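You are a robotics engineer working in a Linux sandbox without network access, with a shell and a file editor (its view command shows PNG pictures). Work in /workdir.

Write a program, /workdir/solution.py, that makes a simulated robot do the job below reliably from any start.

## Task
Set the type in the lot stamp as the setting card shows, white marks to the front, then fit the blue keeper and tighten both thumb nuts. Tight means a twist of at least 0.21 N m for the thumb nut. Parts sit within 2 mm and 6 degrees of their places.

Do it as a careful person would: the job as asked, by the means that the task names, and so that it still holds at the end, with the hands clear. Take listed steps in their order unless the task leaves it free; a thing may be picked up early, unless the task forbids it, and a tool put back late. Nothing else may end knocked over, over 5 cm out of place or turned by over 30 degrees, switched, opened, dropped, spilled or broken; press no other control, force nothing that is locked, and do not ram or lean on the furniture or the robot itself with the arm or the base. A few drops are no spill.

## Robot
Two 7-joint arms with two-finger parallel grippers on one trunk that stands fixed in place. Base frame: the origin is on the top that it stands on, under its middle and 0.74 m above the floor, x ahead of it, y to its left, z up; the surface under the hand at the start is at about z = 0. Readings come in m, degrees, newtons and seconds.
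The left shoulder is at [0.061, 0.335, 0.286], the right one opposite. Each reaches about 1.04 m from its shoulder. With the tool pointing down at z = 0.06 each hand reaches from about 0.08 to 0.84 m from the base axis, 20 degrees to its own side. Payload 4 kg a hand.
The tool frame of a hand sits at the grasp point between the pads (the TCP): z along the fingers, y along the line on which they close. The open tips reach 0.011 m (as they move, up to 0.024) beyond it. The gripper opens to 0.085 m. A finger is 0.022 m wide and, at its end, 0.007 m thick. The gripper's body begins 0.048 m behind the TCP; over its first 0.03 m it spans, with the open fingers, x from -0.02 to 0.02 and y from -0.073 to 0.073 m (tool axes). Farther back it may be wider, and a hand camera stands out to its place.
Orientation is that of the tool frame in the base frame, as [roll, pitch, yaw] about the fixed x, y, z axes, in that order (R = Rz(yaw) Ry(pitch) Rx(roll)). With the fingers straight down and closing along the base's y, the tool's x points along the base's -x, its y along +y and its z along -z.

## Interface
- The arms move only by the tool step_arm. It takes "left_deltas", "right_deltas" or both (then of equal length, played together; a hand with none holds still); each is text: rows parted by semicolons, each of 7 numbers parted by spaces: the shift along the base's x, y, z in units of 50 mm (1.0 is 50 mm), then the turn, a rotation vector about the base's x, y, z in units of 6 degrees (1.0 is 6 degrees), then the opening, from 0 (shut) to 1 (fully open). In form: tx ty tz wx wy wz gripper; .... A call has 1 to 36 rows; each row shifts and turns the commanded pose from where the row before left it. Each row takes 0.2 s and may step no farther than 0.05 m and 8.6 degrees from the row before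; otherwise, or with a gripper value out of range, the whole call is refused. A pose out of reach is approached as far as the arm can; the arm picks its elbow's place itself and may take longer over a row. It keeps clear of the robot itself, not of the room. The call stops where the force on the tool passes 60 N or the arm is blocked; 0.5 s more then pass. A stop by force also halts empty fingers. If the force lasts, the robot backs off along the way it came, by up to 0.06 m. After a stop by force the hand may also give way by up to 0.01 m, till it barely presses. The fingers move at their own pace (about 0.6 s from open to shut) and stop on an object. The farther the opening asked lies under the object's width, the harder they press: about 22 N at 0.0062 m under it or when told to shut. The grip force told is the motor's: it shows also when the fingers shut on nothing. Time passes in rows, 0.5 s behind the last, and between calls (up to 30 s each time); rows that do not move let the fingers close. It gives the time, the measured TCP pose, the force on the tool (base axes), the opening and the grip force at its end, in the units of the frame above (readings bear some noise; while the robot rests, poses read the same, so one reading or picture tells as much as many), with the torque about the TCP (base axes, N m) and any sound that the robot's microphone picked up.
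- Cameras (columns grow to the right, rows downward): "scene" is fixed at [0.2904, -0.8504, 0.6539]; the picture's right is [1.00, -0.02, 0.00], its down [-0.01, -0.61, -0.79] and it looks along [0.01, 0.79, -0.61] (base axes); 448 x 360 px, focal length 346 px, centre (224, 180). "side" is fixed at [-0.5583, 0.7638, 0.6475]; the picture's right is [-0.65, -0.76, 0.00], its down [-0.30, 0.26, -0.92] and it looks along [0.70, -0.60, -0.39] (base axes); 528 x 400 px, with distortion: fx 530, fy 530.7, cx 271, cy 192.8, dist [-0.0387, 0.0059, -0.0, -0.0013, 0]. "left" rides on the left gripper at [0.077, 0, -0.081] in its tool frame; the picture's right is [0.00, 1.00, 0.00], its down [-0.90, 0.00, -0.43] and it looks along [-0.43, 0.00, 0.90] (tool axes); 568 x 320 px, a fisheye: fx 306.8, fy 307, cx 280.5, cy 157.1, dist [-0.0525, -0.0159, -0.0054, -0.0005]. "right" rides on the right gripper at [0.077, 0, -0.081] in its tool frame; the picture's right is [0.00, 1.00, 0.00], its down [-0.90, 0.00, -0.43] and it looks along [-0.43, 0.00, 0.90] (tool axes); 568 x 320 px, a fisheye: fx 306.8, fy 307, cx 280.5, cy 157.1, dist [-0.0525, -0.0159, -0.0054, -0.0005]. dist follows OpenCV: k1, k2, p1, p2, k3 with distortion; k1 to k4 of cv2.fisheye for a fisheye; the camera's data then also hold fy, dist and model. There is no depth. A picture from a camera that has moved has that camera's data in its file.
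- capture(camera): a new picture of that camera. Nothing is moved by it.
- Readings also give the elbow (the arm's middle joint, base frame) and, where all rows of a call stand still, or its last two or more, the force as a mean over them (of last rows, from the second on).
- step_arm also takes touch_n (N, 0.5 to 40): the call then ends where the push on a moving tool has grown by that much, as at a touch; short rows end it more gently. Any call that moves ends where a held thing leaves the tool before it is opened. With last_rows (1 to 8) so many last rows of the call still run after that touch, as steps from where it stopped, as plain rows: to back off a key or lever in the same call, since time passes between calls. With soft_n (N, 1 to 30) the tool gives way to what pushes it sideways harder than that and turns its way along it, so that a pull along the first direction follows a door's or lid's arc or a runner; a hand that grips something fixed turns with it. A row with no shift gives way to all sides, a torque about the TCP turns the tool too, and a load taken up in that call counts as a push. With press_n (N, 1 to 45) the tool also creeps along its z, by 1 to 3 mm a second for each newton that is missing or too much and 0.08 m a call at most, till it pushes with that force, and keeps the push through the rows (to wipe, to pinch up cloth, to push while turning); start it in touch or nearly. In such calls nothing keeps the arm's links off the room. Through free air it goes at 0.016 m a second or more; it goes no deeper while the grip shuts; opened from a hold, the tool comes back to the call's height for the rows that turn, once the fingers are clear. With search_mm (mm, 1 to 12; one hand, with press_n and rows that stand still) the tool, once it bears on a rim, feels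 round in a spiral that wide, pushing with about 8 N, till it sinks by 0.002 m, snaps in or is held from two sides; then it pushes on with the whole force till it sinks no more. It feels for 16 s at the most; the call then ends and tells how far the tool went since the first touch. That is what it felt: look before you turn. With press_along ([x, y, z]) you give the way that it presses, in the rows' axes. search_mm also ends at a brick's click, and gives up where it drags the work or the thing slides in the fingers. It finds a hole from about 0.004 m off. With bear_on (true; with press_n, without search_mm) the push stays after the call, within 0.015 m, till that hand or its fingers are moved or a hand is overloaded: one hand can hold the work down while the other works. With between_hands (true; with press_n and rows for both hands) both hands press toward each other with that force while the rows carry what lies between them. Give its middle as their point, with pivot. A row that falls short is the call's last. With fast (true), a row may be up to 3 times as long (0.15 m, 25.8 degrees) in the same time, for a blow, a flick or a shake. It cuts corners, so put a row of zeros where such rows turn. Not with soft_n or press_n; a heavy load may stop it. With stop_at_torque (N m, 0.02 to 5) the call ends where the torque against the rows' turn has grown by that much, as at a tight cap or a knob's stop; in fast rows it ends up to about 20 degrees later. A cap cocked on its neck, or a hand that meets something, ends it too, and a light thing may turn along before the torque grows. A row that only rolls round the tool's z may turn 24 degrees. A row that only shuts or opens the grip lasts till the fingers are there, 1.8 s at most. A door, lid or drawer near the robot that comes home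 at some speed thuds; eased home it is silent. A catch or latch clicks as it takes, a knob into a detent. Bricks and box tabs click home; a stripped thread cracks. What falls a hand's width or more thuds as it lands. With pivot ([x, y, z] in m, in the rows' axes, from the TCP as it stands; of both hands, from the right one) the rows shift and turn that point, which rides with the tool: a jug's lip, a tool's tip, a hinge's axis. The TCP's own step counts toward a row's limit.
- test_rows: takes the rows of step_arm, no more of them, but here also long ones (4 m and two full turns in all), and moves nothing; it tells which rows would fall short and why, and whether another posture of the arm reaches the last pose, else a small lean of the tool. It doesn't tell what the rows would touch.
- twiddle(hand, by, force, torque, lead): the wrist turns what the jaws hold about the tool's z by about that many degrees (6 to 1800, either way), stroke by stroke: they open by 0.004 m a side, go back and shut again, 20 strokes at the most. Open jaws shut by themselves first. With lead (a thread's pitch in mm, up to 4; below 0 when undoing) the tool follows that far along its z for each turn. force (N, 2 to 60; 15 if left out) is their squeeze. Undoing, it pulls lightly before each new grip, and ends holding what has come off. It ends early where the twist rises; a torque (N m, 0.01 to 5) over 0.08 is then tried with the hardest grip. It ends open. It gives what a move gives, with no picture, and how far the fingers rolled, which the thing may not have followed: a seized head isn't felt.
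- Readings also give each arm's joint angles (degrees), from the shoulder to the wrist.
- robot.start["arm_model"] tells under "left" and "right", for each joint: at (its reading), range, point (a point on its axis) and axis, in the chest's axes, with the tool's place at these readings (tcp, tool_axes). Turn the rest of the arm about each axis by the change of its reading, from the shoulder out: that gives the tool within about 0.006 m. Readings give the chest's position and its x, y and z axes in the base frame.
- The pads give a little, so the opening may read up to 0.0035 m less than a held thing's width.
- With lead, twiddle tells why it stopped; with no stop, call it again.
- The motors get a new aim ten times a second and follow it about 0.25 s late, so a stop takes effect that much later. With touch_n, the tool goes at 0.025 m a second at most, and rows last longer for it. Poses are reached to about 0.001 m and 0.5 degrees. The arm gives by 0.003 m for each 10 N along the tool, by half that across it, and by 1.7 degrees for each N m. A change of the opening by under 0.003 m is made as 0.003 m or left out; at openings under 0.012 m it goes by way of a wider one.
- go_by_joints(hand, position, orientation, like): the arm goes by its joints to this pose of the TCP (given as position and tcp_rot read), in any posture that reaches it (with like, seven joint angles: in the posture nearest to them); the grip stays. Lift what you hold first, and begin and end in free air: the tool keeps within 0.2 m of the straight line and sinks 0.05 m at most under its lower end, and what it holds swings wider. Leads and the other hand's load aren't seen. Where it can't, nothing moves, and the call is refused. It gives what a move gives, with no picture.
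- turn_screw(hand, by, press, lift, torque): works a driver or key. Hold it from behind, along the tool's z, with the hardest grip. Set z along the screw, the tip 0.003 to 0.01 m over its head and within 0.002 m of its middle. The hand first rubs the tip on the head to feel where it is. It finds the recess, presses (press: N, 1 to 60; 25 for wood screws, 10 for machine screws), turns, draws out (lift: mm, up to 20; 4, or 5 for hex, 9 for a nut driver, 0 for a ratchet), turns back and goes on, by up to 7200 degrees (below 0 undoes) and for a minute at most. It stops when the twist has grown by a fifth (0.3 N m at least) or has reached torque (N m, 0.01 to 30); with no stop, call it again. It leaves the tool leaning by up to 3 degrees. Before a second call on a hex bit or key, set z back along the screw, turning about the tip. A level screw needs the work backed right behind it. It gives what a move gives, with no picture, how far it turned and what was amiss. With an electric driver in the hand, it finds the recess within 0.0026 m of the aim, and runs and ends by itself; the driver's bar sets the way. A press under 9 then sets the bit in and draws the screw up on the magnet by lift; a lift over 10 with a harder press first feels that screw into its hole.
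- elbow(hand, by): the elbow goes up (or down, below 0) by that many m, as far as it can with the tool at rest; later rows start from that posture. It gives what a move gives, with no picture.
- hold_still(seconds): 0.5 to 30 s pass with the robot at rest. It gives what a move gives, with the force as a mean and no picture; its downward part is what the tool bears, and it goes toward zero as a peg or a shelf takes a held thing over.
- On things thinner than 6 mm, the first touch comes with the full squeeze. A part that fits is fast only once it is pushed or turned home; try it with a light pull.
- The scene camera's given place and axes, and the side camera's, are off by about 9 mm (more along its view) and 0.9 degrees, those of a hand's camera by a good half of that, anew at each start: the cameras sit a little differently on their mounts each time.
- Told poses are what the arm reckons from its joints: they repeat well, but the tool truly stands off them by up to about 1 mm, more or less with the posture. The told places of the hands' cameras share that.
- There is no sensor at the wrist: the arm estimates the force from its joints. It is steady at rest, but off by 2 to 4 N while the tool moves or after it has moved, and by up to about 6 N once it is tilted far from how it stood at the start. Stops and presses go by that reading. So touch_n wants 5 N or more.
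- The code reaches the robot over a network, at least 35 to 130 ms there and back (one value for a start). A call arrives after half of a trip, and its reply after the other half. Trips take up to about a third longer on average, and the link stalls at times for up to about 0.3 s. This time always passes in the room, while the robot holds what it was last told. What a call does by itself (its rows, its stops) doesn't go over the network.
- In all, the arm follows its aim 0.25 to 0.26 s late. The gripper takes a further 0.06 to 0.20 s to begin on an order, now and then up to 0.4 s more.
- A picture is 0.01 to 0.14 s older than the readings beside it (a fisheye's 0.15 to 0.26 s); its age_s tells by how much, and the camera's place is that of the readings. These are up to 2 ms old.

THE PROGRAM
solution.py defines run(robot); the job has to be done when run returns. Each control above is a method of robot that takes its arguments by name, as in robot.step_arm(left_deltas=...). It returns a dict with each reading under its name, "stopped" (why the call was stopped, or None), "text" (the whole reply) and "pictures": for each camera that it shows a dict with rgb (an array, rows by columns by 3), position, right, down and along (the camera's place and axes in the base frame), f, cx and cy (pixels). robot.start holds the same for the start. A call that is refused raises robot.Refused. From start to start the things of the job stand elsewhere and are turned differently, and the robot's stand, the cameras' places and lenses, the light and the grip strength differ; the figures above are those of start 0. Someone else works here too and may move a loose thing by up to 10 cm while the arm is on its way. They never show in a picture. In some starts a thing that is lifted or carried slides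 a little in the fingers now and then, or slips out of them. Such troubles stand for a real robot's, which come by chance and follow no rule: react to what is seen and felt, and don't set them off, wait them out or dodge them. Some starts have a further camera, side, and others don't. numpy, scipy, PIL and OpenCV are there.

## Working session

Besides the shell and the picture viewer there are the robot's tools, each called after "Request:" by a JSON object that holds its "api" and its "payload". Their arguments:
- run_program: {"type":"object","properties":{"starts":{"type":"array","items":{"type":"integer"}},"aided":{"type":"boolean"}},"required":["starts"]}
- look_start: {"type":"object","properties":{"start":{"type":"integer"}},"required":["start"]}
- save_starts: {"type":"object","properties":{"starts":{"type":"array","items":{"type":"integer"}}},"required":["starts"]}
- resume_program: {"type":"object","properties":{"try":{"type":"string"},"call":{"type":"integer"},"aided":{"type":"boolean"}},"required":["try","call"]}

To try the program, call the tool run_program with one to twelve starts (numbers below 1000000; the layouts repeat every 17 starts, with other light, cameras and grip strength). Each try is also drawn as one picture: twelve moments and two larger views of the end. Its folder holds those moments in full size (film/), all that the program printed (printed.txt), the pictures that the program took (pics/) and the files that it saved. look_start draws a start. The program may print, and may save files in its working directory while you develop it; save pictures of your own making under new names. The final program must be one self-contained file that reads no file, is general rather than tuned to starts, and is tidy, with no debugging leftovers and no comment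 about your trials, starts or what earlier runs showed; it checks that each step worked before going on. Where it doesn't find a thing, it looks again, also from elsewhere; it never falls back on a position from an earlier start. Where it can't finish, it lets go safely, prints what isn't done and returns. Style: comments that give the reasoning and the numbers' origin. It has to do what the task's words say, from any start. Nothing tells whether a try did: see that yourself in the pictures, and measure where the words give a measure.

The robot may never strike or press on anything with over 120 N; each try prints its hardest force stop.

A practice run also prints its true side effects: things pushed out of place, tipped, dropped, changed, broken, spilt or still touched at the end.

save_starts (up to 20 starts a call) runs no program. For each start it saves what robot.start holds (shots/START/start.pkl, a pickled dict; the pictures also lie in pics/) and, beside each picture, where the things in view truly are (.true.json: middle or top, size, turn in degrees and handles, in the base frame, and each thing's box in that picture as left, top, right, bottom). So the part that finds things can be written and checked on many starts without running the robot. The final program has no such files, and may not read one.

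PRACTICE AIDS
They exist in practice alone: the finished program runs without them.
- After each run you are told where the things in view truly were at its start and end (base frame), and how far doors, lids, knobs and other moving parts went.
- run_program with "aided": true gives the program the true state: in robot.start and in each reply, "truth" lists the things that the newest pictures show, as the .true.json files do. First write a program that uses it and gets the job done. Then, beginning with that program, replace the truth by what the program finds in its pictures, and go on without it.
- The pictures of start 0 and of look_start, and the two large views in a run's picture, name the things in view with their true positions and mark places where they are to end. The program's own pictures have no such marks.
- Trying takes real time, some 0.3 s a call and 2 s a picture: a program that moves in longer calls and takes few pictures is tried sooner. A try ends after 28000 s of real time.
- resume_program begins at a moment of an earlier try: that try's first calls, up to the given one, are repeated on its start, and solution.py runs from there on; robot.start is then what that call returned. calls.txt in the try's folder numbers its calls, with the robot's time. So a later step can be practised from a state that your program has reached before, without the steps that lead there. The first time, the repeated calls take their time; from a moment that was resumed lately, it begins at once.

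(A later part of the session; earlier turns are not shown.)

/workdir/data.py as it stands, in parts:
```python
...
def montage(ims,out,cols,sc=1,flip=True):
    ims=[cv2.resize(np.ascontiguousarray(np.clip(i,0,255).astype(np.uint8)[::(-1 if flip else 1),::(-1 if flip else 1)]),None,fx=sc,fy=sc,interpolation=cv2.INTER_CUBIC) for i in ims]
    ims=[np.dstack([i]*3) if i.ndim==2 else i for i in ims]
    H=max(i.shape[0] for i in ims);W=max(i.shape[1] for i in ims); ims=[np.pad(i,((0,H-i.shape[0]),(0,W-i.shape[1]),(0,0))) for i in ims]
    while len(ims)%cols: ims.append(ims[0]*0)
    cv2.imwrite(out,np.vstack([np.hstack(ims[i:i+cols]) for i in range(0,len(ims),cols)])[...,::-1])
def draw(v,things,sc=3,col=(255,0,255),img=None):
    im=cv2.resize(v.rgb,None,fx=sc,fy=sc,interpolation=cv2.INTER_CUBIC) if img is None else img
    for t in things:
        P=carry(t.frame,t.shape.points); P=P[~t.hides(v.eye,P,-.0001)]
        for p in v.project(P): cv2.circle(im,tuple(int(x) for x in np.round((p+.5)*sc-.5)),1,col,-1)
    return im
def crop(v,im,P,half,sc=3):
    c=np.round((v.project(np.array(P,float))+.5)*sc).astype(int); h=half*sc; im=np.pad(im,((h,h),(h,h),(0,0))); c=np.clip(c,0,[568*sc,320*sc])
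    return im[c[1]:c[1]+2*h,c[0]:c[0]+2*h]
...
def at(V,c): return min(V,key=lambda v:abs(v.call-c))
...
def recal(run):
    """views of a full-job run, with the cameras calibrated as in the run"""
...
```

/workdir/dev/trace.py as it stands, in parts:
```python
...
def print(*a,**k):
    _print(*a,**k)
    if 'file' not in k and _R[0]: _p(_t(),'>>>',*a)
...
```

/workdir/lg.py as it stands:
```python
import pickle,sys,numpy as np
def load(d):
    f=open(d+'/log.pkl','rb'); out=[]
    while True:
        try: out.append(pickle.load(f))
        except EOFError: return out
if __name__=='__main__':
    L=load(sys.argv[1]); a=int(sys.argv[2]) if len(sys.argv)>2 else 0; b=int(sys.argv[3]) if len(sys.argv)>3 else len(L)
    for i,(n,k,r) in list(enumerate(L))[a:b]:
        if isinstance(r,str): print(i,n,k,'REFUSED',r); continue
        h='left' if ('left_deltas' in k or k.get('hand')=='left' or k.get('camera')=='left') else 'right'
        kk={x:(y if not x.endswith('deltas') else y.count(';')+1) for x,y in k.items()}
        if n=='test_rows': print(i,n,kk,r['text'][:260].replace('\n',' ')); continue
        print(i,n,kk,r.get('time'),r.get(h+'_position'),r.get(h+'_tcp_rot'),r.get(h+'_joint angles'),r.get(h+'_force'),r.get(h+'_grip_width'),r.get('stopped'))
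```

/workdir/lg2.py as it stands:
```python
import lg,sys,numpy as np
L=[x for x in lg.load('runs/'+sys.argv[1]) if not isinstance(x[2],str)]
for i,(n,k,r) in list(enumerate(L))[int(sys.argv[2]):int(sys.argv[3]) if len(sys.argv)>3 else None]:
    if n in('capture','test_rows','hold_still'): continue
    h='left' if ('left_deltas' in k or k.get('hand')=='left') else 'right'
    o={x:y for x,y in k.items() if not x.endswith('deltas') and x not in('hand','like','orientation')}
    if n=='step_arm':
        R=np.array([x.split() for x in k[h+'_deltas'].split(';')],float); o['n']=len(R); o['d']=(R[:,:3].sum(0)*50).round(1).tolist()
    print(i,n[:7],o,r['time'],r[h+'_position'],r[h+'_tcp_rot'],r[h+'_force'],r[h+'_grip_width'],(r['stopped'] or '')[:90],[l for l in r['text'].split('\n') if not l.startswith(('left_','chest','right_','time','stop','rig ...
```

```bash
cd /workdir && grep -n "" runs/039_start23/trace.txt | sed -n '/pocket 4/,$p' | grep -v -E "sight_seat|look_down" | cut -c1-190 | head -130
```

```text
50: 365.3 #217 next_move == pocket 4 piece of type right 0/0 
51: 369.3 #221 confirm True (-257.8 30.0 8.0|1.8 0.0) sup 0.63 like 0.82
52: 374.2 #225 confirm True (-257.7 29.7 8.0|-0.8 0.0) sup 0.87 like 0.91
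53: 378.6 #228 lift hold (-3.1 -0.0 -39.0|0.0 0.0 0.0) w 20.1
54: 380.9 #230 insert TROUBLE the piece of type has slipped out of the fingers
55: 380.9 #230 >>> Trying again for pocket 4: the piece of type has slipped out of the fingers.
56: 384.1 #233 free_hand 
57: 395.8 #238 locate_chase sup 0.93 0.95 0.95 0.95 (375.4, -80.1, -89.95)
60: 404.1 #246 sightings n=2 0.39(-150 105 12) 0.19(260 -155 12) 0.17(0 105 12) 0.16(235 -20 12) 0.16(230 -150 40)
61: 427.8 #256 recognise TYPE n=2 cov 0.74 sup 0.91 (-166.2 115.1 7.0|-25.8 90.0)
62: 427.8 #256 relocate 
63: 427.8 #256 recover 
64: 427.8 #256 next_move == pocket 4 piece of type right 0/0 DETOUR
65: 435.0 #260 confirm True (-166.3 115.2 7.0|-25.4 90.0) sup 0.90 like 1.00
66: 439.8 #264 confirm True (-166.4 114.9 7.0|-26.1 90.0) sup 0.82 like 1.00
67: 444.6 #267 lift hold (0.1 -19.0 -17.5|-69.2 69.4 69.4) w 39.1
68: 457.4 #274 put_down 
69: 457.4 #274 next_move == pocket 4 piece of type right 30/60 DETOUR
70: 471.0 #279 confirm True (-139.5 -79.3 7.0|-1.4 90.0) sup 0.99 like 0.84
71: 475.6 #283 confirm False (-139.5 -79.3 7.0|-1.4 90.0) sup 0.94 like 0.35
72: 480.2 #286 lift hold (-16.7 -0.0 -33.4|0.0 60.2 -0.0) w 20.1
73: 497.8 #293 put_down 
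74: 511.7 #298 confirm True (-200.1 -159.6 0.0|89.1 0.0) sup 0.94 like 0.95
75: 511.7 #298 find_front (-200.1 -159.6 0.0|89.1 0.0) 0.17 False
76: 511.7 #298 next_move == pocket 4 piece of type right 0/0 
77: 523.5 #303 confirm True (-199.8 -160.1 0.0|90.6 0.0) sup 0.89 like 0.77
78: 528.6 #307 confirm True (-199.7 -159.9 0.0|89.9 0.0) sup 0.86 like 0.75
79: 532.8 #310 lift TROUBLE the piece of type has slipped out of the fingers
80: 532.8 #310 >>> Trying again for pocket 4: the piece of type has slipped out of the fingers.
81: 536.1 #313 free_hand 
82: 544.1 #317 locate_chase sup 0.84 0.96 0.97 0.97 (375.2, -79.9, -90.0)
83: 550.7 #321 confirm False (-199.6 -159.9 0.0|90.0 0.0) sup 0.07 like 
86: 559.0 #329 sightings n=2 0.28(-180 -170 40) 0.17(260 -160 12) 0.17(-185 25 12) 0.16(230 -160 40) 0.15(-30 10 12)
87: 570.5 #337 recognise TYPE n=2 cov 0.68 sup 0.59 (-190.1 -184.8 27.2|-143.0 121.8)
88: 577.8 #341 recognise TYPE n=3 cov 0.72 sup 0.87 (-194.2 -182.7 7.0|36.3 90.0)
89: 577.8 #341 relocate 
90: 577.8 #341 recover 
91: 577.8 #341 next_move == pocket 4 piece of type right 0/0 DETOUR
92: 589.3 #345 confirm True (-194.2 -183.1 7.0|37.6 90.0) sup 0.95 like 0.97
93: 594.1 #349 confirm True (-194.5 -183.1 7.0|37.2 90.0) sup 0.80 like 1.00
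94: 598.1 #352 lift TROUBLE the piece of type has slipped out of the fingers
95: 598.1 #352 >>> Trying again for pocket 4: the piece of type has slipped out of the fingers.
96: 602.2 #355 free_hand 
97: 613.2 #360 locate_chase sup 0.84 0.95 0.95 0.95 (375.3, -80.1, -89.97)
98: 619.3 #364 confirm False (-194.6 -182.7 7.0|36.3 90.0) sup 0.00 like 
101: 627.7 #372 sightings n=2 0.29(-165 -230 12) 0.20(65 -5 40) 0.18(260 -160 12) 0.18(-190 30 12) 0.17(95 10 12)
102: 636.7 #377 call right elbow  
103: 665.2 #382 call right go_by_joints  
104: 669.4 #386 recognise TYPE n=2 cov 0.77 sup 0.98 (-165.5 -241.8 7.0|91.8 90.0)
105: 669.4 #386 relocate 
106: 669.4 #386 recover 
107: 669.4 #386 next_move == pocket 4 piece of type right 0/0 DETOUR
108: 681.3 #390 confirm True (-165.2 -242.0 7.0|92.0 90.0) sup 0.95 like 0.95
109: 686.1 #394 confirm True (-165.5 -242.1 7.0|91.7 90.0) sup 0.76 like 0.99
110: 690.9 #397 lift hold (-13.8 -0.0 -19.2|-0.0 89.9 -0.0) w 20.1
111: 704.6 #404 put_down 
112: 704.6 #404 next_move == pocket 4 piece of type right 30/60 DETOUR
113: 710.4 #408 confirm True (-218.9 -159.4 7.0|-0.0 90.0) sup 0.96 like 0.80
114: 714.9 #412 confirm True (-218.8 -159.4 7.0|-0.6 90.0) sup 0.81 like 0.59
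115: 718.5 #415 lift TROUBLE the piece of type has slipped out of the fingers
116: 718.5 #415 >>> Trying again for pocket 4: the piece of type has slipped out of the fingers.
117: 723.3 #418 free_hand 
118: 735.7 #423 locate_chase sup 0.96 0.95 0.95 0.95 (375.4, -80.0, -89.94)
119: 748.4 #428 confirm False (-218.9 -160.0 7.0|-0.0 90.0) sup 0.18 like 
122: 764.1 #438 sightings n=2 0.27(-205 -155 40) 0.18(260 -160 12) 0.17(-190 30 12) 0.15(-40 0 40) 0.15(230 -155 40)
123: 788.7 #449 recognise TYPE n=2 cov 0.72 sup 0.96 (-221.7 -160.1 7.0|18.3 90.0)
124: 788.7 #449 relocate 
125: 788.7 #449 recover 
126: 788.7 #449 next_move == pocket 4 piece of type right 0/0 DETOUR
127: 803.0 #454 confirm True (-221.5 -160.5 7.0|19.0 90.0) sup 0.94 like 0.92
128: 807.9 #458 confirm True (-221.7 -160.5 7.0|18.7 90.0) sup 0.95 like 1.00
129: 812.7 #461 lift hold (-12.7 0.0 -19.0|0.0 90.0 0.0) w 20.1
130: 824.4 #468 put_down 
131: 824.4 #468 next_move == pocket 4 piece of type right 30/60 DETOUR
132: 830.5 #472 confirm True (-219.9 -159.8 7.0|0.1 90.0) sup 0.98 like 0.80
133: 835.2 #476 confirm True (-219.9 -160.2 7.0|0.0 90.0) sup 0.85 like 0.58
134: 840.1 #479 lift hold (-15.8 -0.0 -33.4|-0.0 59.8 0.0) w 20.1
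135: 858.0 #486 put_down 
136: 871.9 #491 confirm True (-199.6 -159.8 0.0|90.0 0.0) sup 0.84 like 0.95
137: 871.9 #491 find_front (-199.6 -159.8 0.0|90.0 0.0) 0.17 False
138: 871.9 #491 next_move == pocket 4 piece of type right 0/0 
139: 883.7 #496 confirm True (-199.7 -160.2 0.0|90.5 0.0) sup 0.93 like 0.77
140: 888.6 #500 confirm True (-199.7 -160.1 0.0|89.4 0.0) sup 0.86 like 0.75
141: 893.2 #503 lift TROUBLE the piece of type has slipped out of the fingers
142: 893.2 #503 >>> Trying again for pocket 4: the piece of type has slipped out of the fingers.
143: 896.5 #506 free_hand 
144: 905.6 #510 locate_chase sup 0.95 0.96 0.95 0.96 (375.4, -80.0, -89.97)
145: 912.0 #514 confirm True (-200.7 -159.3 0.0|89.4 0.0) sup 0.97 like 0.92
146: 912.0 #514 recover 
147: 912.0 #514 next_move == pocket 4 piece of type right 0/0 
148: 924.6 #520 confirm True (-200.9 -159.9 0.0|90.2 0.0) sup 0.91 like 0.76
149: 929.7 #524 confirm True (-200.9 -159.9 0.0|89.6 0.0) sup 0.88 like 0.74
150: 934.3 #527 lift hold (-2.9 -0.0 -39.1|0.0 -0.1 0.0) w 20.1
151: 939.2 #531 sight_load (-42.7 -0.3 85.2|0.1 0.1) hold (-3.2 0.2 -39.1|0.0 -0.1 -0.0) sup  like 0.97
153: 942.2 #534 sight_load (-42.3 0.2 36.2|0.1 0.1) hold (-2.9 0.2 -39.1|0.0 -0.1 -0.0) sup  like 0.89
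155: 945.3 #535 insert (-42.5 0.4 19.6|0.2 0.1) F [-1.6, 1.4, 1.8]
156: 949.2 #539 confirm True (-42.1 0.4 20.0|0.0 0.0) sup 0.72 like 0.88
157: 949.2 #539 next_move == pocket 5 spacer right 0/0 
158: 958.0 #543 confirm True (243.1 -20.9 0.0|-167.2 0.0) sup 0.91 like 1.00
159: 963.0 #547 confirm True (243.3 -21.1 0.0|-168.3 0.0) sup 0.86 like 1.00
160: 967.6 #550 lift hold (-2.6 -0.0 -38.9|-0.0 -0.1 0.0) w 20.1
161: 975.6 #554 sight_load (-25.4 -0.1 86.1|-0.2 0.2) hold (-2.6 0.2 -38.9|0.0 0.0 0.0) sup 0.82 like 1.00
163: 978.5 #557 sight_load (-26.5 0.2 37.5|-0.1 0.7) hold (-3.1 0.1 -38.9|0.0 0.6 0.1) sup 0.86 like 1.00
165: 981.9 #558 insert (-25.9 0.1 20.0|-0.1 0.2) F [-1.1, 1.6, 1.7]
166: 986.0 #562 confirm True (-25.2 0.1 20.0|0.1 0.0) sup 0.96 like 1.00
167: 986.0 #562 next_move == pocket 6 piece of type right 0/0 
168: 990.3 #566 confirm True (-299.6 -79.9 8.0|0.6 0.0) sup 0.89 like 0.86
169: 995.3 #570 confirm True (-299.7 -80.0 8.0|0.5 0.0) sup 0.86 like 0.91
170: 999.8 #573 lift hold (-2.7 -0.0 -39.0|-0.0 -0.1 0.0) w 20.1
171:1005.8 #577 sight_load (-7.7 0.7 86.4|-0.1 0.2) hold (-2.7 0.2 -39.0|0.0 -0.1 0.0) sup  like 0.90
173:1008.6 #580 sight_load (-8.5 0.1 36.9|-0.1 0.2) hold (-3.0 0.2 -39.0|-0.0 -0.1 0.0) sup  like 0.97
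175:1012.0 #581 insert (-8.7 0.8 20.1|-0.1 0.1) F [-1.4, 1.6, 1.3]
176:1015.9 #585 confirm True (-8.2 0.5 20.0|-0.1 0.0) sup 0.94 like 0.86
177:1015.9 #585 next_move == pocket 7 piece of type right 0/0 
178:1020.1 #589 confirm True (-257.5 -79.7 8.0|2.6 0.0) sup 0.84 like 0.83
179:1025.1 #593 confirm True (-257.7 -79.9 8.0|0.0 0.0) sup 0.86 like 0.81
180:1029.5 #596 lift hold (-2.7 -0.0 -38.8|-0.0 -0.0 0.0) w 20.1
181:1034.9 #600 sight_load (9.3 0.2 86.2|-0.2 0.2) hold (-2.4 0.3 -38.8|-0.0 -0.0 0.0) sup  like 0.95
183:1037.9 #603 sight_load (8.4 -0.5 36.7|-0.2 0.2) hold (-2.4 0.3 -38.8|-0.0 -0.0 0.0) sup  like 0.95
185:1041.0 #604 insert (8.6 0.4 20.4|-0.2 0.2) F [-0.2, 1.6, 0.5]
186:1045.2 #608 confirm True (8.5 0.1 20.0|0.2 0.0) sup 0.81 like 0.82
187:1045.2 #608 next_move == pocket 8 piece of type right 0/0 
188:1049.1 #612 confirm True (-215.8 -80.2 8.0|1.0 0.0) sup 0.79 like 0.80
189:1054.1 #616 confirm True (-215.4 -80.3 8.0|0.6 0.0) sup 0.80 like 0.87
190:1058.0 #619 lift TROUBLE the piece of type has slipped out of the fingers
191:1058.0 #619 >>> Trying again for pocket 8: the piece of type has slipped out of the fingers.
192:1061.6 #622 free_hand 
193:1067.2 #626 locate_chase sup 0.91 0.91 0.91 0.92 (375.3, -80.1, -89.92)
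194:1073.3 #630 confirm False (-216.6 -80.0 8.0|-0.2 0.0) sup 0.31 like 
196:1082.4 #635 call right elbow  
```

```bash
cd /workdir && grep -n "" runs/039_start23/trace.txt | sed -n '194,$p' | grep -v -E "sight_seat" | cut -c1-190 | head -90
```

```text
194:1073.3 #630 confirm False (-216.6 -80.0 8.0|-0.2 0.0) sup 0.31 like 
195:1078.4 #634 look_down [-0.27 -0.11  0.  ]
196:1082.4 #635 call right elbow  
197:1086.0 #639 look_down [-0.17 -0.05  0.  ]
198:1086.0 #639 sightings n=2 0.26(-220 -80 12) 0.23(-250 -85 40) 0.17(265 -160 12) 0.16(155 -145 12) 0.14(-595 -290 40)
199:1110.2 #650 recognise TYPE n=2 cov 0.55 sup 0.59 (-208.9 -80.6 23.0|-173.6 90.0)
200:1117.4 #654 recognise TYPE n=3 cov 0.52 sup 0.54 (-209.0 -80.6 23.0|-173.9 90.0)
201:1125.2 #658 recognise TYPE n=4 cov 0.52 sup 0.50 (-208.8 -80.6 23.0|-174.0 90.0)
202:1146.2 #668 recognise TYPE n=2 cov 0.49 sup 0.47 (-227.6 -83.2 23.0|180.0 90.0)
203:1153.3 #672 recognise TYPE n=3 cov 0.47 sup 0.49 (-227.7 -83.3 23.0|-179.3 90.0)
204:1161.2 #676 recognise TYPE n=4 cov 0.48 sup 0.47 (-227.8 -83.2 23.0|-179.1 90.0)
205:1171.9 #680 look_down [-0.25 -0.08  0.  ]
206:1171.9 #680 sightings n=3 0.28(-220 -80 12) 0.24(-250 -80 12) 0.18(265 -160 12) 0.18(155 -145 12) 0.16(-410 25 12)
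207:1195.7 #690 recognise TYPE n=2 cov 0.18 sup 0.38 (-186.8 10.2 23.0|89.4 90.0)
208:1202.8 #694 recognise TYPE n=3 cov 0.15 sup 0.35 (-186.0 12.7 15.0|91.5 90.0)
209:1225.2 #703 recognise TYPE n=2 cov 0.27 sup 0.57 (-292.8 -80.2 38.8|0.7 160.0)
210:1232.2 #707 recognise TYPE n=3 cov 0.24 sup 0.51 (-299.9 -80.0 38.0|-174.5 180.0)
211:1239.8 #711 recognise TYPE n=4 cov 0.24 sup 0.52 (-299.7 -80.2 38.0|-176.4 180.0)
212:1247.9 #715 look_down [-0.35  0.12  0.  ]
213:1247.9 #715 sightings n=4 0.30(-220 -80 12) 0.26(-250 -85 12) 0.18(265 -160 12) 0.18(155 -145 12) 0.14(80 -5 40)
214:1268.8 #725 recognise TYPE n=2 cov 0.25 sup 0.58 (-375.7 -80.0 39.4|-0.3 158.6)
215:1275.8 #729 recognise TYPE n=3 cov 0.22 sup 0.47 (-383.7 -80.0 38.0|176.2 180.0)
216:1284.2 #734 recognise TYPE n=4 cov 0.22 sup 0.47 (-384.6 -80.6 38.0|-178.7 180.0)
217:1298.1 #742 recognise TYPE n=2 cov 0.08 sup 0.32 (161.9 -147.2 54.0|-120.2 180.0)
218:1305.5 #746 look_down [ 0.  -0.2  0. ]
219:1305.5 #746 sightings n=5 0.30(-220 -80 12) 0.27(-250 -80 12) 0.18(265 -160 12) 0.14(155 -150 12) 0.14(-625 -295 12)
220:1323.2 #756 recognise TYPE n=2 cov 0.30 sup 0.35 (-384.2 -80.1 38.0|-178.0 180.0)
221:1330.3 #760 recognise TYPE n=3 cov 0.26 sup 0.41 (-384.7 -80.5 38.0|-173.9 180.0)
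222:1338.1 #764 recognise TYPE n=4 cov 0.25 sup 0.37 (-384.9 -79.8 38.0|177.8 180.0)
223:1349.0 #769 call right elbow  
224:1369.0 #772 call right go_by_joints  
225:1373.8 #776 recognise TYPE n=2 cov 0.13 sup 0.10 (-417.4 2.9 42.6|57.4 90.0)
226:1390.6 #781 call right go_by_joints  
227:1395.0 #785 look_down [-0.4  -0.25  0.  ]
228:1395.0 #785 sightings n=6 0.30(-220 -80 12) 0.27(-250 -80 12) 0.18(265 -160 12) 0.15(-410 25 12) 0.14(155 -150 12)
229:1416.6 #796 recognise TYPE n=2 cov 0.21 sup 0.50 (-257.4 22.0 36.5|-176.2 161.3)
230:1423.8 #800 recognise TYPE n=3 cov 0.22 sup 0.39 (-260.1 33.3 -6.2|3.6 10.5)
231:1431.9 #804 recognise TYPE n=4 cov 0.18 sup 0.49 (-257.9 30.1 38.0|177.8 180.0)
232:1452.1 #813 recognise TYPE n=2 cov 0.57 sup 0.54 (-243.2 -84.0 23.0|4.3 90.0)
233:1459.4 #817 recognise TYPE n=3 cov 0.53 sup 0.56 (-243.0 -84.1 23.0|5.0 90.0)
234:1467.4 #821 recognise TYPE n=4 cov 0.53 sup 0.54 (-242.8 -84.1 23.0|5.5 90.0)
235:1476.3 #825 look_down [0.   0.12 0.  ]
236:1476.3 #825 sightings n=7 0.30(-220 -80 12) 0.27(-250 -80 12) 0.18(265 -160 12) 0.15(-410 25 12) 0.14(160 -145 12)
237:1493.2 #835 recognise TYPE n=2 cov 0.18 sup 0.40 (-97.5 0.1 61.0|174.2 90.0)
238:1500.5 #839 recognise TYPE n=3 cov 0.14 sup 0.71 (-140.0 -0.3 27.0|0.0 90.0)
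239:1516.3 #847 recognise TYPE n=2 cov 0.08 sup 0.17 (279.8 -174.2 23.0|145.2 90.0)
240:1522.9 #851 look_down [ 0.3  -0.08  0.  ]
241:1522.9 #851 sightings n=8 0.30(-220 -80 12) 0.27(-250 -80 12) 0.15(-410 25 12) 0.14(270 -160 12) 0.14(-625 -295 12)
242:1541.4 #861 recognise TYPE n=2 cov 0.17 sup 0.16 (-125.5 -176.3 23.0|12.9 90.0)
243:1548.5 #865 recognise TYPE n=3 cov 0.14 sup 0.22 (-89.2 -165.8 15.0|-167.1 90.0)
244:1564.9 #873 recognise TYPE n=2 cov 0.26 sup 0.43 (83.2 0.4 61.0|178.5 90.0)
245:1578.2 #878 recognise TYPE n=3 cov 0.20 sup 0.36 (69.0 -2.7 61.0|10.8 90.0)
246:1586.2 #882 recognise TYPE n=4 cov 0.18 sup 0.42 (99.5 0.3 53.8|-169.1 65.0)
247:1595.0 #886 look_down [0.35 0.12 0.  ]
248:1595.0 #886 sightings n=9 0.30(-220 -80 12) 0.27(-250 -80 12) 0.15(275 -160 12) 0.15(-410 25 12) 0.14(-625 -295 12)
249:1606.0 #894 recognise TYPE n=2 cov 0.24 sup 0.49 (55.7 -0.3 39.6|-179.8 90.0)
250:1619.1 #899 recognise TYPE n=3 cov 0.22 sup 0.59 (53.7 -1.2 27.0|177.9 90.0)
251:1627.0 #903 recognise TYPE n=4 cov 0.20 sup 0.47 (50.8 -1.3 25.3|-176.2 50.2)
252:1649.2 #913 recognise TYPE n=2 cov 0.15 sup 0.36 (-314.7 28.4 38.0|-15.5 156.7)
253:1661.5 #918 look_down [ 0.4  -0.25  0.  ]
254:1661.5 #918 sightings n=10 0.30(-220 -80 12) 0.27(-250 -80 12) 0.15(275 -160 12) 0.15(-410 25 12) 0.14(-625 -295 12)
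255:1681.5 #923 call left go_by_joints  
256:1702.5 #933 recognise TYPE n=2 cov 0.59 sup 0.33 (-635.4 -277.4 7.0|86.2 90.0)
257:1709.2 #937 recognise TYPE n=3 cov 0.58 sup 0.33 (-635.4 -275.6 5.6|-95.1 99.6)
258:1716.3 #941 recognise TYPE n=4 cov 0.57 sup 0.38 (-635.2 -279.1 5.6|-93.6 99.5)
259:1735.9 #950 recognise TYPE n=2 cov 0.57 sup 0.33 (-623.7 -285.9 64.0|-179.9 90.0)
260:1743.1 #954 recognise TYPE n=3 cov 0.36 sup 0.24 (-623.4 -304.5 64.0|-179.1 90.0)
261:1751.0 #958 recognise TYPE n=4 cov 0.43 sup 0.24 (-623.6 -285.7 64.0|-179.7 90.0)
262:1751.0 #958 relocate TROUBLE cannot find the piece of type again
263:1751.0 #958 recover TROUBLE cannot find the piece of type again
264:1751.0 #958 install TROUBLE cannot find the piece of type again
265:1751.0 #958 >>> Stopped, because cannot find the piece of type again. Not done: pocket 8, pocket 9, pocket 10, pocket 11, pocket 12, the keeper, the left thumb nut, the right thumb nut.
266:1754.9 #959 free_hand 
267:1756.4 #961 free_hand 
```

```bash
cd /workdir && grep -n "" runs/039_start25/trace.txt | sed -n '/pocket 9/,$p' | grep -v -E "sight_seat|look_down|locate_chase|free_hand|recover" | cut -c1-170 | head -60
```

```text
150: 762.2 #479 next_move == pocket 9 piece of type left 16/16 
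151: 767.5 #483 confirm True (-341.6 -79.9 8.0|-0.4 0.0) sup 0.87 like 0.85
152: 772.6 #487 confirm True (-341.7 -80.1 8.0|0.1 0.0) sup 0.81 like 0.77
153: 777.1 #490 lift hold (2.4 -0.0 -41.9|-0.0 -16.2 0.0) w 20.0
154: 780.6 #492 insert TROUBLE the piece of type has slipped out of the fingers
155: 780.6 #492 >>> Trying again for pocket 9: the piece of type has slipped out of the fingers.
159: 798.4 #504 call left elbow  
161: 801.7 #508 sightings n=2 0.36(-205 -5 12) 0.15(235 -125 12) 0.14(220 -60 12) 0.14(190 30 12) 0.14(-305 -85 12)
162: 813.3 #516 recognise TYPE n=2 cov 0.59 sup 0.65 (-211.6 6.2 12.1|174.4 99.0)
163: 827.5 #522 recognise TYPE n=3 cov 0.66 sup 0.55 (-212.0 5.6 13.7|153.5 97.0)
164: 835.5 #526 recognise TYPE n=4 cov 0.67 sup 0.55 (-211.5 5.8 12.9|169.0 98.1)
165: 835.5 #526 relocate 
167: 835.5 #526 next_move == pocket 9 piece of type left 12/15 DETOUR
168: 849.3 #530 confirm True (-212.0 5.5 12.9|168.9 98.1) sup 0.45 like 0.98
169: 854.2 #534 confirm False (-212.0 5.5 12.9|168.9 98.1) sup 0.20 like 
170: 855.9 #535 lift TROUBLE the fingers did not close on the piece of type
171: 855.9 #535 >>> Trying again for pocket 9: the fingers did not close on the piece of type.
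174: 869.8 #545 confirm True (-215.0 4.7 12.9|172.6 98.1) sup 0.46 like 0.81
176: 869.8 #545 next_move == pocket 9 piece of type left 12/15 DETOUR
177: 879.9 #549 confirm False (-215.0 4.7 12.9|172.6 98.1) sup 0.38 like 
178: 879.9 #549 reach_round TROUBLE the piece of type is not in its place
179: 879.9 #549 >>> Trying again for pocket 9: the piece of type is not in its place.
182: 896.9 #559 confirm True (-215.1 5.0 12.9|173.1 98.1) sup 0.55 like 0.82
184: 896.9 #559 next_move == pocket 9 piece of type right 12/15 DETOUR
185: 919.6 #566 confirm True (-212.0 5.6 12.9|166.0 98.1) sup 0.57 like 0.91
186: 924.5 #570 confirm False (-212.0 5.6 12.9|166.0 98.1) sup 0.33 like 
187: 926.2 #571 lift TROUBLE the fingers did not close on the piece of type
188: 926.2 #571 >>> Trying again for pocket 9: the fingers did not close on the piece of type.
191: 946.9 #582 confirm True (-212.4 6.1 12.9|164.5 98.1) sup 0.45 like 0.90
193: 946.9 #582 next_move == pocket 9 piece of type right 13/0 DETOUR
194: 956.6 #586 confirm True (-211.3 6.2 12.9|161.6 98.1) sup 0.56 like 0.89
195: 961.5 #590 confirm False (-211.3 6.2 12.9|161.6 98.1) sup 0.38 like 
196: 963.0 #591 lift TROUBLE the fingers did not close on the piece of type
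197: 963.0 #591 >>> Trying again for pocket 9: the fingers did not close on the piece of type.
200: 987.3 #602 confirm True (-213.1 5.8 12.9|160.5 98.1) sup 0.49 like 0.91
202: 987.3 #602 next_move == pocket 9 piece of type right 54/45 DETOUR
203:1000.2 #606 confirm True (-212.7 6.3 12.9|159.7 98.1) sup 0.60 like 0.80
204:1005.1 #610 confirm True (-212.1 6.6 12.9|158.4 98.1) sup 0.55 like 0.87
205:1006.9 #611 lift TROUBLE the fingers did not close on the piece of type
206:1006.9 #611 >>> Trying again for pocket 9: the fingers did not close on the piece of type.
209:1034.4 #623 confirm True (-212.8 6.0 12.9|158.0 98.1) sup 0.41 like 0.92
211:1034.4 #623 next_move == pocket 9 piece of type right 39/60 DETOUR
212:1050.2 #628 confirm False (-212.8 6.0 12.9|158.0 98.1) sup 0.36 like 
213:1050.2 #628 reach_round TROUBLE the piece of type is not in its place
214:1050.2 #628 >>> Trying again for pocket 9: the piece of type is not in its place.
217:1067.7 #638 confirm True (-213.2 6.4 12.9|158.7 98.1) sup 0.50 like 0.91
219:1067.7 #638 next_move == pocket 9 piece of type left 39/60 DETOUR
220:1085.9 #644 confirm False (-213.2 6.4 12.9|158.7 98.1) sup 0.34 like 
221:1085.9 #644 reach_round TROUBLE the piece of type is not in its place
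222:1085.9 #644 >>> Trying again for pocket 9: the piece of type is not in its place.
225:1096.7 #653 confirm True (-215.5 5.7 12.9|162.3 98.1) sup 0.50 like 0.82
227:1096.7 #653 next_move == pocket 9 piece of type left 54/45 DETOUR
228:1107.2 #657 confirm True (-216.4 5.6 12.9|162.2 98.1) sup 0.48 like 0.68
229:1114.0 #661 confirm False (-216.4 5.6 12.9|162.2 98.1) sup 0.38 like 
230:1115.7 #662 lift TROUBLE the fingers did not close on the piece of type
231:1115.7 #662 >>> Trying again for pocket 9: the fingers did not close on the piece of type.
234:1137.6 #673 confirm True (-218.2 4.5 12.9|165.1 98.1) sup 0.46 like 0.89
236:1137.6 #673 next_move == pocket 9 piece of type left 13/0 DETOUR
237:1150.6 #677 confirm True (-218.8 3.7 12.9|164.4 98.1) sup 0.56 like 0.72
238:1155.5 #681 confirm False (-218.8 3.7 12.9|164.4 98.1) sup 0.32 like 
```

```bash
cd /workdir && cat data.py show.py drops.py t11.py; ls runs/039_start23/pics | head -5; python3 lg2.py 039_start23 640 660 | cut -c1-200
```

```text
import lg,lay,numpy as np,cv2
from sol import *
class R: 
    class Refused(Exception): pass
def views(d):
    L=lg.load(d); r=R(); r.start=L[0][2]; room=Room(r); out=[]; arms={a.name:a for a in room.arms}; T={}
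    for i,(n,k,rep) in enumerate(L):
        if n=='tag':
            if k['tag']: out[-1].tag=k['tag']
            continue
        if isinstance(rep,str): continue
        if n=='capture':
            a=arms[k['camera']]; v=View(rep['pictures'][a.name],a,a.opening); v.tag='first'; v.truth=rep.get('truth'); v.call=i; out.append(v)
        elif n!='test_rows': room.readings.update(rep)
    return room,out
def montage(ims,out,cols,sc=1,flip=True):
    ims=[cv2.resize(np.ascontiguousarray(np.clip(i,0,255).astype(np.uint8)[::(-1 if flip else 1),::(-1 if flip else 1)]),None,fx=sc,fy=sc,interpolation=cv2.INTER_CUBIC) for i in ims]
    ims=[np.dstack([i]*3) if i.ndim==2 else i for i in ims]
    H=max(i.shape[0] for i in ims);W=max(i.shape[1] for i in ims); ims=[np.pad(i,((0,H-i.shape[0]),(0,W-i.shape[1]),(0,0))) for i in ims]
    while len(ims)%cols: ims.append(ims[0]*0)
    cv2.imwrite(out,np.vstack([np.hstack(ims[i:i+cols]) for i in range(0,len(ims),cols)])[...,::-1])
def draw(v,things,sc=3,col=(255,0,255),img=None):
    im=cv2.resize(v.rgb,None,fx=sc,fy=sc,interpolation=cv2.INTER_CUBIC) if img is None else img
    for t in things:
        P=carry(t.frame,t.shape.points); P=P[~t.hides(v.eye,P,-.0001)]
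        for p in v.project(P): cv2.circle(im,tuple(int(x) for x in np.round((p+.5)*sc-.5)),1,col,-1)
    return im
def crop(v,im,P,half,sc=3):
    c=np.round((v.project(np.array(P,float))+.5)*sc).astype(int); h=half*sc; im=np.pad(im,((h,h),(h,h),(0,0))); c=np.clip(c,0,[568*sc,320*sc])
    return im[c[1]:c[1]+2*h,c[0]:c[0]+2*h]
def calibrated(n,run='010',show=False):
    room,V=views(f'runs/{run}_start{n}'); T=lay.truths(n); C=lay.chase_of(T)
    a=[v for v in V if v.tag=='cal'][0].arm; W=[v for v in V if v.arm is a and v.tag in('cal','survey')]
    F,sup=calibrate(a,C,W); a.mount_doubt=.002
    if show: print(n,a.name,len(W),'sup %.2f'%sup,'chase',(inverse(C)@F)[:3,3].round(4)*1000,round(heading(inverse(C)@F),2),'mount',(a.mount_error[:3,3]*1000).round(1),np.degrees(difference(np.eye(4),a.mount_error)[1]).round(2))
    room.chase=Thing(CHASE,F); return room,V,T,F
def cal(run):
    """views of a full-job run with the cameras calibrated on the true chase"""
    room,V=views('runs/'+run); n=int(run.split('start')[1])%17; T=lay.truths(n); C=lay.chase_of(T); F=C
    for a in room.arms[::1 if n!=10 else -1]:
        P=carry(C,(0,0,.03)); W=[v for v in V if v.arm is a and v.opening>.08 and v.call<260 and v.sees(carry(C,[(x,0,.03) for x in(-.1,0,.1)])).sum()>=2 and norm(v.eye-P)<.48][:8]
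        if len(W)>=3:
            F,sup=calibrate(a,C,W,[]); a.mount_doubt=.0012
            for v in V:
                if v.arm is a: v.clear=v.clear_pixels()
    room.chase=Thing(CHASE,F); return room,V,F
def at(V,c): return min(V,key=lambda v:abs(v.call-c))
import functools
@functools.cache
def recal(run):
    """views of a full-job run, with the cameras calibrated as in the run"""
    room,V=views('runs/'+run); n=int(run.split('start')[1])%17; C=lay.chase_of(lay.truths(n)); F=None
    for l in open(f'runs/{run}/trace.txt'):
        if ' calibrate ' not in l: continue
        c,name,k=int(l.split('#')[1].split()[0]),l.split()[3],int(l.split('n=')[1].split()[0])
        a=[x for x in room.arms if x.name==name][0]; W=[v for v in V if v.arm is a and v.call<=c+1][-k:]
        G,sup=calibrate(a,C,W); a.mount_doubt=.0012; F=G if F is None else F
    for v in V: v.clear=v.clear_pixels()
    room.chase=Thing(CHASE,F); return room,V,F
import cv2,sys,pickle,numpy as np
def load(f):
    if f.endswith('.pkl'): return pickle.load(open(f,'rb'))[0]['rgb'][...,::-1]
    return cv2.imread(f)
out=sys.argv[1]; sc=float(sys.argv[2]); cols=int(sys.argv[3])
ims=[cv2.resize(np.ascontiguousarray(load(f)[::-1,::-1]),None,fx=sc,fy=sc,interpolation=cv2.INTER_CUBIC) for f in sys.argv[4:]]
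while len(ims)%cols: ims.append(ims[0]*0)
cv2.imwrite(out,np.vstack([np.hstack(ims[i:i+cols]) for i in range(0,len(ims),cols)]))
import pickle,sol
from data import *
def load(run):
    room,V=views('runs/'+run); f=open(f'runs/{run}/drops.pkl','rb'); out=[]
    while True:
        try: kind,t,calls,things,mounts=pickle.load(f)
        except EOFError: break
        out.append((getattr(sol,kind),t,[at(V,c-0) for c in calls],[Thing(getattr(sol,n),F,n) for n,F in things]))
    for a,m in zip(room.arms,mounts): a.mount_error=m; a.mount_doubt=.0012
    for v in V: v.clear=v.clear_pixels()
    return room,out
if __name__=='__main__':
    ims=[]
    for run in ('028_start0','028_start2'):
        room,D=load(run)
        for shape,t,W,things in D:
            for v in W[1:3]: ims.append(crop(v,draw(v,[],2),t['centre'],45,2))
    montage(ims,'m.png',10,.95)
from drops import *
import time,sys
ims=[]; N=int(sys.argv[1])
for run in ('028_start0','028_start2'):
    room,D=load(run); C=lay.chase_of(lay.truths(int(run[-1]))); old=[]
    for shape,t,W,things in D:
        shape=TYPE if 'type' in t['name'] else SPACER
        P=np.array(t['centre']); known=[k for k in things+old if k.distance(P)<.15]; t0=time.time()
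        # far detection
        v=W[0]; im=appearance(v,shape,things+old); pts=lattice(P,.2,.004,np.array([.01,.025,.042])); B=blobs([v],[im],pts,[k for k in things if k.shape is CARD]+[room.trunk]); peaks=[]
        for i in range(6):
            j=B.argmax(); peaks.append('%.2f%s'%(B[j],'*' if norm(pts[j,:2]-P[:2])<.025 else '')); B[norm(pts[:,:2]-pts[j,:2],axis=1)<.03]=0
        th,cov,sup=recognise((shape,),pose(P+(.008,-.008,0)),W[1:1+N],known); old.append(th)
        print(t['name'][-10:],(carry(inverse(C),P)*1000).round(),t['tilt'],'|',((th.middle-P)*1000).round(1),round(lean(th.frame)),'cov %.2f sup %.2f'%(cov,sup),'%.1fs'%(time.time()-t0),' '.join(peaks))
        for v in W[1:3]: ims.append(crop(v,draw(v,[th],2),P,42,2))
montage(ims,'m.png',8,1)
000_left.json
000_left.png
000_right.json
000_right.png
000_scene.json
641 step_ar {'n': 36, 'd': [-62.5, 46.4, -159.3]} 1094.1 [0.3102, 0.1334, 0.1776] [179.8, -3.9, -38.6] [0.3, 0.9, 0.6] 0.0847  
642 step_ar {'n': 10, 'd': [-15.7, 9.6, -37.4]} 1096.7 [0.2944, 0.1423, 0.1397] [-180.0, -0.3, -89.9] [0.1, 0.9, 0.6] 0.0847  
646 step_ar {'n': 36, 'd': [2.2, -1.9, 0.1]} 1105.8 [0.2978, 0.1388, 0.1397] [179.8, 0.1, 128.9] [-1.8, 2.2, -1.0] 0.0847  
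647 step_ar {'n': 10, 'd': [0.6, -0.4, 0.1]} 1108.3 [0.299, 0.1379, 0.1392] [180.0, 0.1, 180.0] [-0.4, 2.5, -0.3] 0.0847  
648 step_ar {'n': 1, 'd': [-1.3, 1.9, 0.8]} 1109.1 [0.2973, 0.1402, 0.1402] [179.9, 0.1, 180.0] [0.1, 1.7, -0.9] 0.0847  
652 step_ar {'n': 19, 'd': [-2.1, -2.7, 0.0]} 1116.2 [0.2956, 0.137, 0.1397] [-180.0, -0.2, 90.3] [-1.7, 0.0, -1.2] 0.0847  
656 step_ar {'n': 19, 'd': [-2.7, 2.2, 0.1]} 1124.0 [0.2926, 0.1397, 0.1392] [-179.7, -0.1, 0.1] [-0.7, 2.7, 1.2] 0.0847  
```

```bash
cd /workdir && cat > t34.py <<'E'
from data import *
import sys
run=sys.argv[1]; room,V,F=recal(run); P=np.array(eval(sys.argv[2])); calls=eval(sys.argv[3])
ims=[]
for c in calls:
    v=at(V,c); print(v.call,v.arm.name); ims.append(crop(v,draw(v,[],4),P,50,4))
montage(ims,sys.argv[4],4,1)
E
python3 t34.py 039_start23 "(0.292,0.156,0.023)" "(630,645,650,654,658,813,817,821)" m.png; python3 t34.py 039_start25 "(0.359,0.183,0.01)" "(512,516,522,526,530,534,545,559)" m2.png
```

```text
630 right
644 right
650 right
654 right
658 right
813 right
817 right
821 right
512 left
516 left
522 left
526 left
530 left
534 left
545 left
559 left
```

View /workdir/m.png

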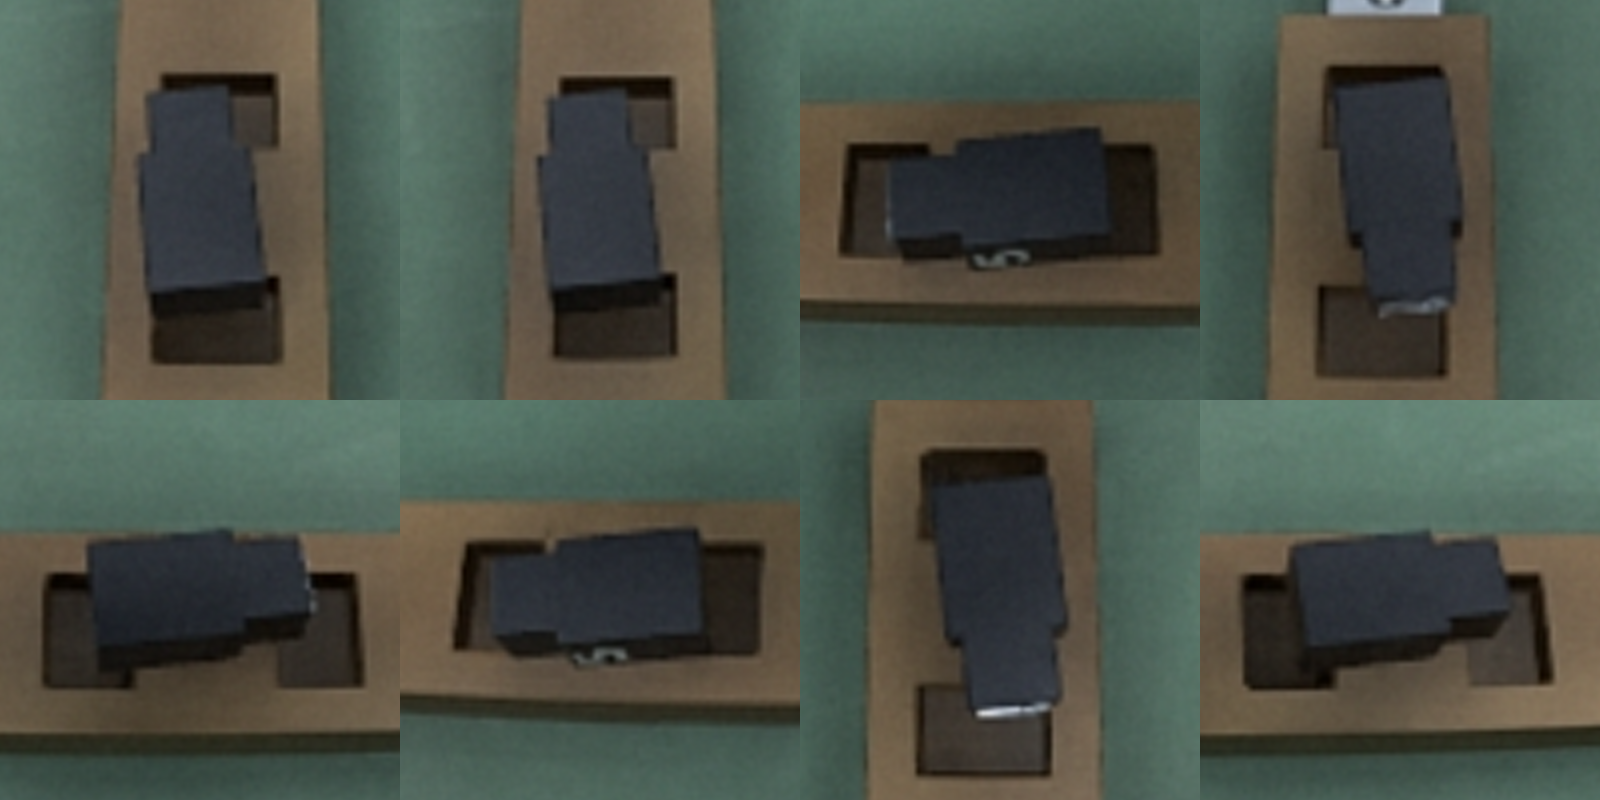

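View /workdir/m2.png

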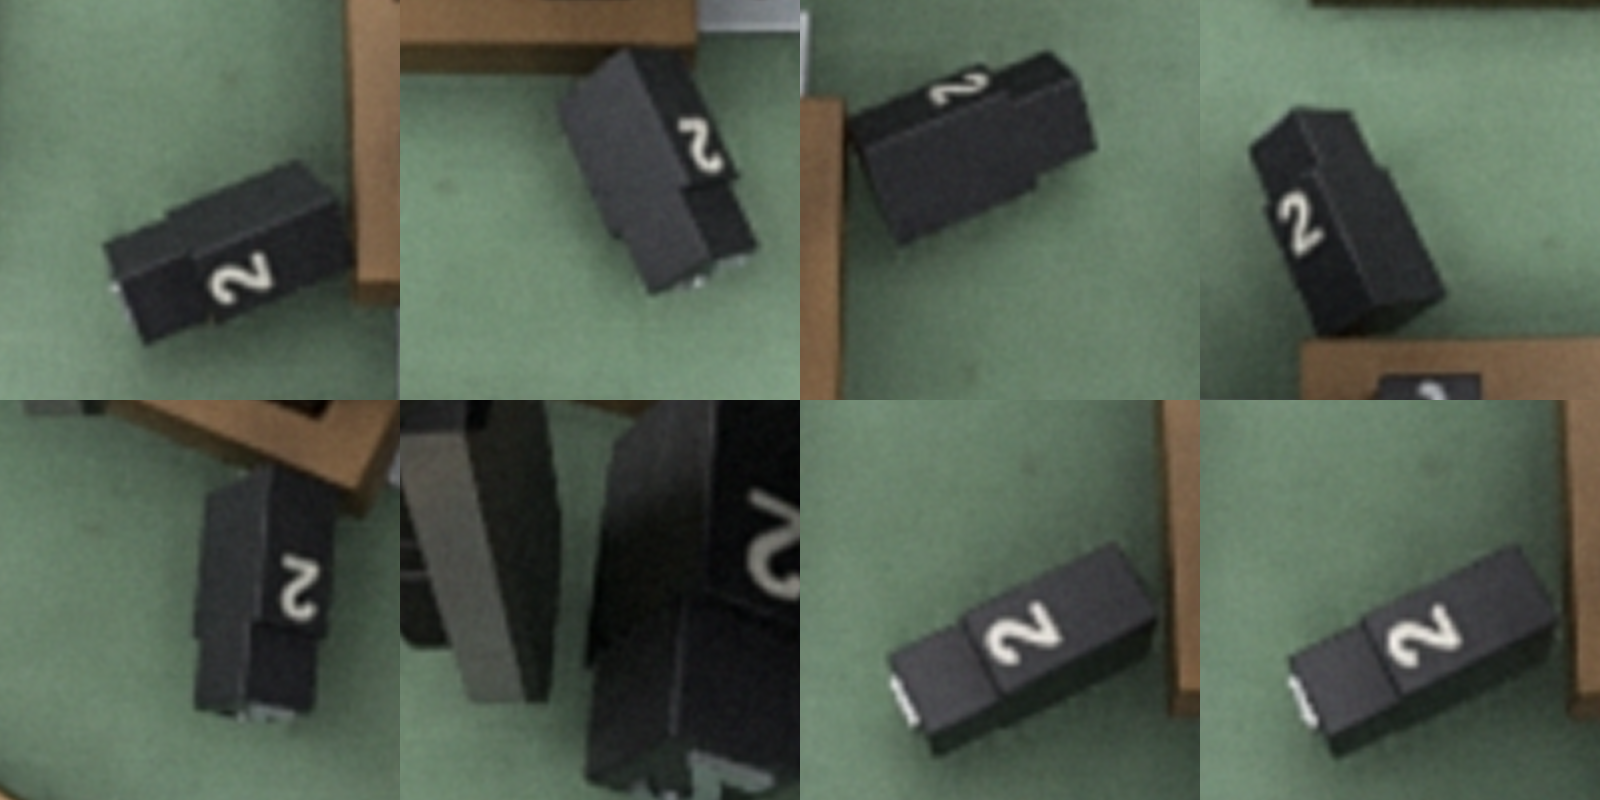

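```bash
cd /workdir && ls dev runs | tr '\n' ' ' && cat dev/drop*.py && cat ed.py lg.py && du -sh runs && df -h . | tail -1
```

```text
dev: drops.py job0.py job1.py lift0.py log.py only_survey.py survey0.py survey1.py swing.py trace.py  runs: 002_start1 003_start0 004_start0 005_start0 006_start0 007_start10 007_start12 008_start0 008_start10 009_start1 009_start10 009_start11 010_start1 010_start10 010_start11 010_start12 010_start13 010_start16 010_start6 010_start9 011_start10 011_start11 011_start9 012_start3 013_start2 013_start3 014_start2 015_start2 016_start2 017_start2 018_start2 019_start2 020_start2 021_start2 022_start2 023_start2 024_start2 025_start2 026_start2 026_start3 027_start0 027_start1 027_start2 027_start3 028_start0 028_start2 029_start5 029_start6 029_start7 029_start8 030_start1 030_start10 030_start11 030_start16 031_start0 031_start1 031_start11 031_start3 032_start0 033_start0 034_start0 035_start1 035_start10 035_start16 035_start3 036_start0 036_start19 036_start21 036_start28 037_start22 037_start23 037_start24 037_start26 037_start29 037_start30 037_start31 037_start32 038_start31 039_start23 039_start25 039_start26 039_start27 039_start29 def run(robot):
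    room=Room(robot); parts=survey(room); rng=np.random.default_rng(int(room.readings['time']*10))
    for part,seat in list(zip(parts,SEATS))[:2]: install(room,part,seat)
    C=room.chase.frame
    spots=[(-.0595,0),(.0085,.003),(.06,-.008),(.1,.004),(-.13,.01),(-.29,-.07),(.33,.03),(-.02,-.03),(-.2,-.02),(.18,.02),(.0,.0)]
    todo=[p for p in parts[2:] if p.shape is not KEEPER]
    todo=[todo[i] for i in (0,1,2,3,4,5,6,7,8,9,10)]
    for part,(x,y) in zip(todo,spots):
        try:
            goal=C@shift(x+rng.normal()*.002,y+rng.normal()*.002,.02)
            move=next(direct_moves(room,part,C@SEATS[5].frame),None)
            if move is None or not move.arm.calibrated: continue
            arm=move.arm; arm.taken_from=part.frame; take(move)
            T=overhead(goal@inverse(C@SEATS[5].frame)@move.place); arm.travel(T)
            d=np.r_[rng.normal(size=2)*.008,0,0,0,0]; arm.play([d]); arm.grip=arm.opening+.008; arm.play([d]*3); arm.load=None
            room.ask('hold_still',seconds=1)
            room.overview=[]; P=(arm.tool@arm.hold)[:3,3]*(1,1,0); look_down(room,P)
            names=[t for t in room.robot.truth if 'type' in t['name'] and 'chase' not in t['name'] or 'spacer' in t['name'] or 'nut' in t['name']]
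            known=[t.middle for t in room.things if t.shape in COLOURS]+_seen
            t=max(names,key=lambda t:min(norm(np.array(t['centre'])-k) for k in known)); P=np.array(t['centre']); _seen.append(P)
            calls=[room.robot.n]
            for side in (RIGHT,FRONT,LEFT,BACK):
                if observe(room,P,.22,(side,),(0,15,-15,35)): calls.append(room.robot.n)
            _p('DROP',_nm(part.shape),t['name'],t['centre'],t['yaw'],t['tilt'],calls,(carry(inverse(C),P)*1000).round())
            _pickle.dump((_nm(part.shape),t,calls,[(_nm(k.shape),k.frame) for k in room.things+room.walls[1:]],[a.mount_error for a in room.arms]),_D); _D.flush()
        except Trouble as e:
            _p('skip',e); free_hand(move.arm)
_seen=[]; _D=open('drops.pkl','wb')
def sub(path,a,b,n=1):
    s=open(path).read(); assert s.count(a)>=1,(path,a); open(path,'w').write(s.replace(a,b) if n==0 else s.replace(a,b,n))
def cut(path,a,b,new):
    s=open(path).read(); i=s.index(a); j=len(s) if b is None else s.index(b,i+1); open(path,'w').write(s[:i]+new+s[j:])
G,V,A,R,S,P,J=['src/'+x+'.py' for x in('10_geometry','20_vision','30_arm','40_room','50_survey','60_grasp','70_job')]
import pickle,sys,numpy as np
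def load(d):
    f=open(d+'/log.pkl','rb'); out=[]
    while True:
        try: out.append(pickle.load(f))
        except EOFError: return out
if __name__=='__main__':
    L=load(sys.argv[1]); a=int(sys.argv[2]) if len(sys.argv)>2 else 0; b=int(sys.argv[3]) if len(sys.argv)>3 else len(L)
    for i,(n,k,r) in list(enumerate(L))[a:b]:
        if isinstance(r,str): print(i,n,k,'REFUSED',r); continue
        h='left' if ('left_deltas' in k or k.get('hand')=='left' or k.get('camera')=='left') else 'right'
        kk={x:(y if not x.endswith('deltas') else y.count(';')+1) for x,y in k.items()}
        if n=='test_rows': print(i,n,kk,r['text'][:260].replace('\n',' ')); continue
        print(i,n,kk,r.get('time'),r.get(h+'_position'),r.get(h+'_tcp_rot'),r.get(h+'_joint angles'),r.get(h+'_force'),r.get(h+'_grip_width'),r.get('stopped'))
4.9G	runs
/dev/vda        252G  6.5G   75G   8% /
```

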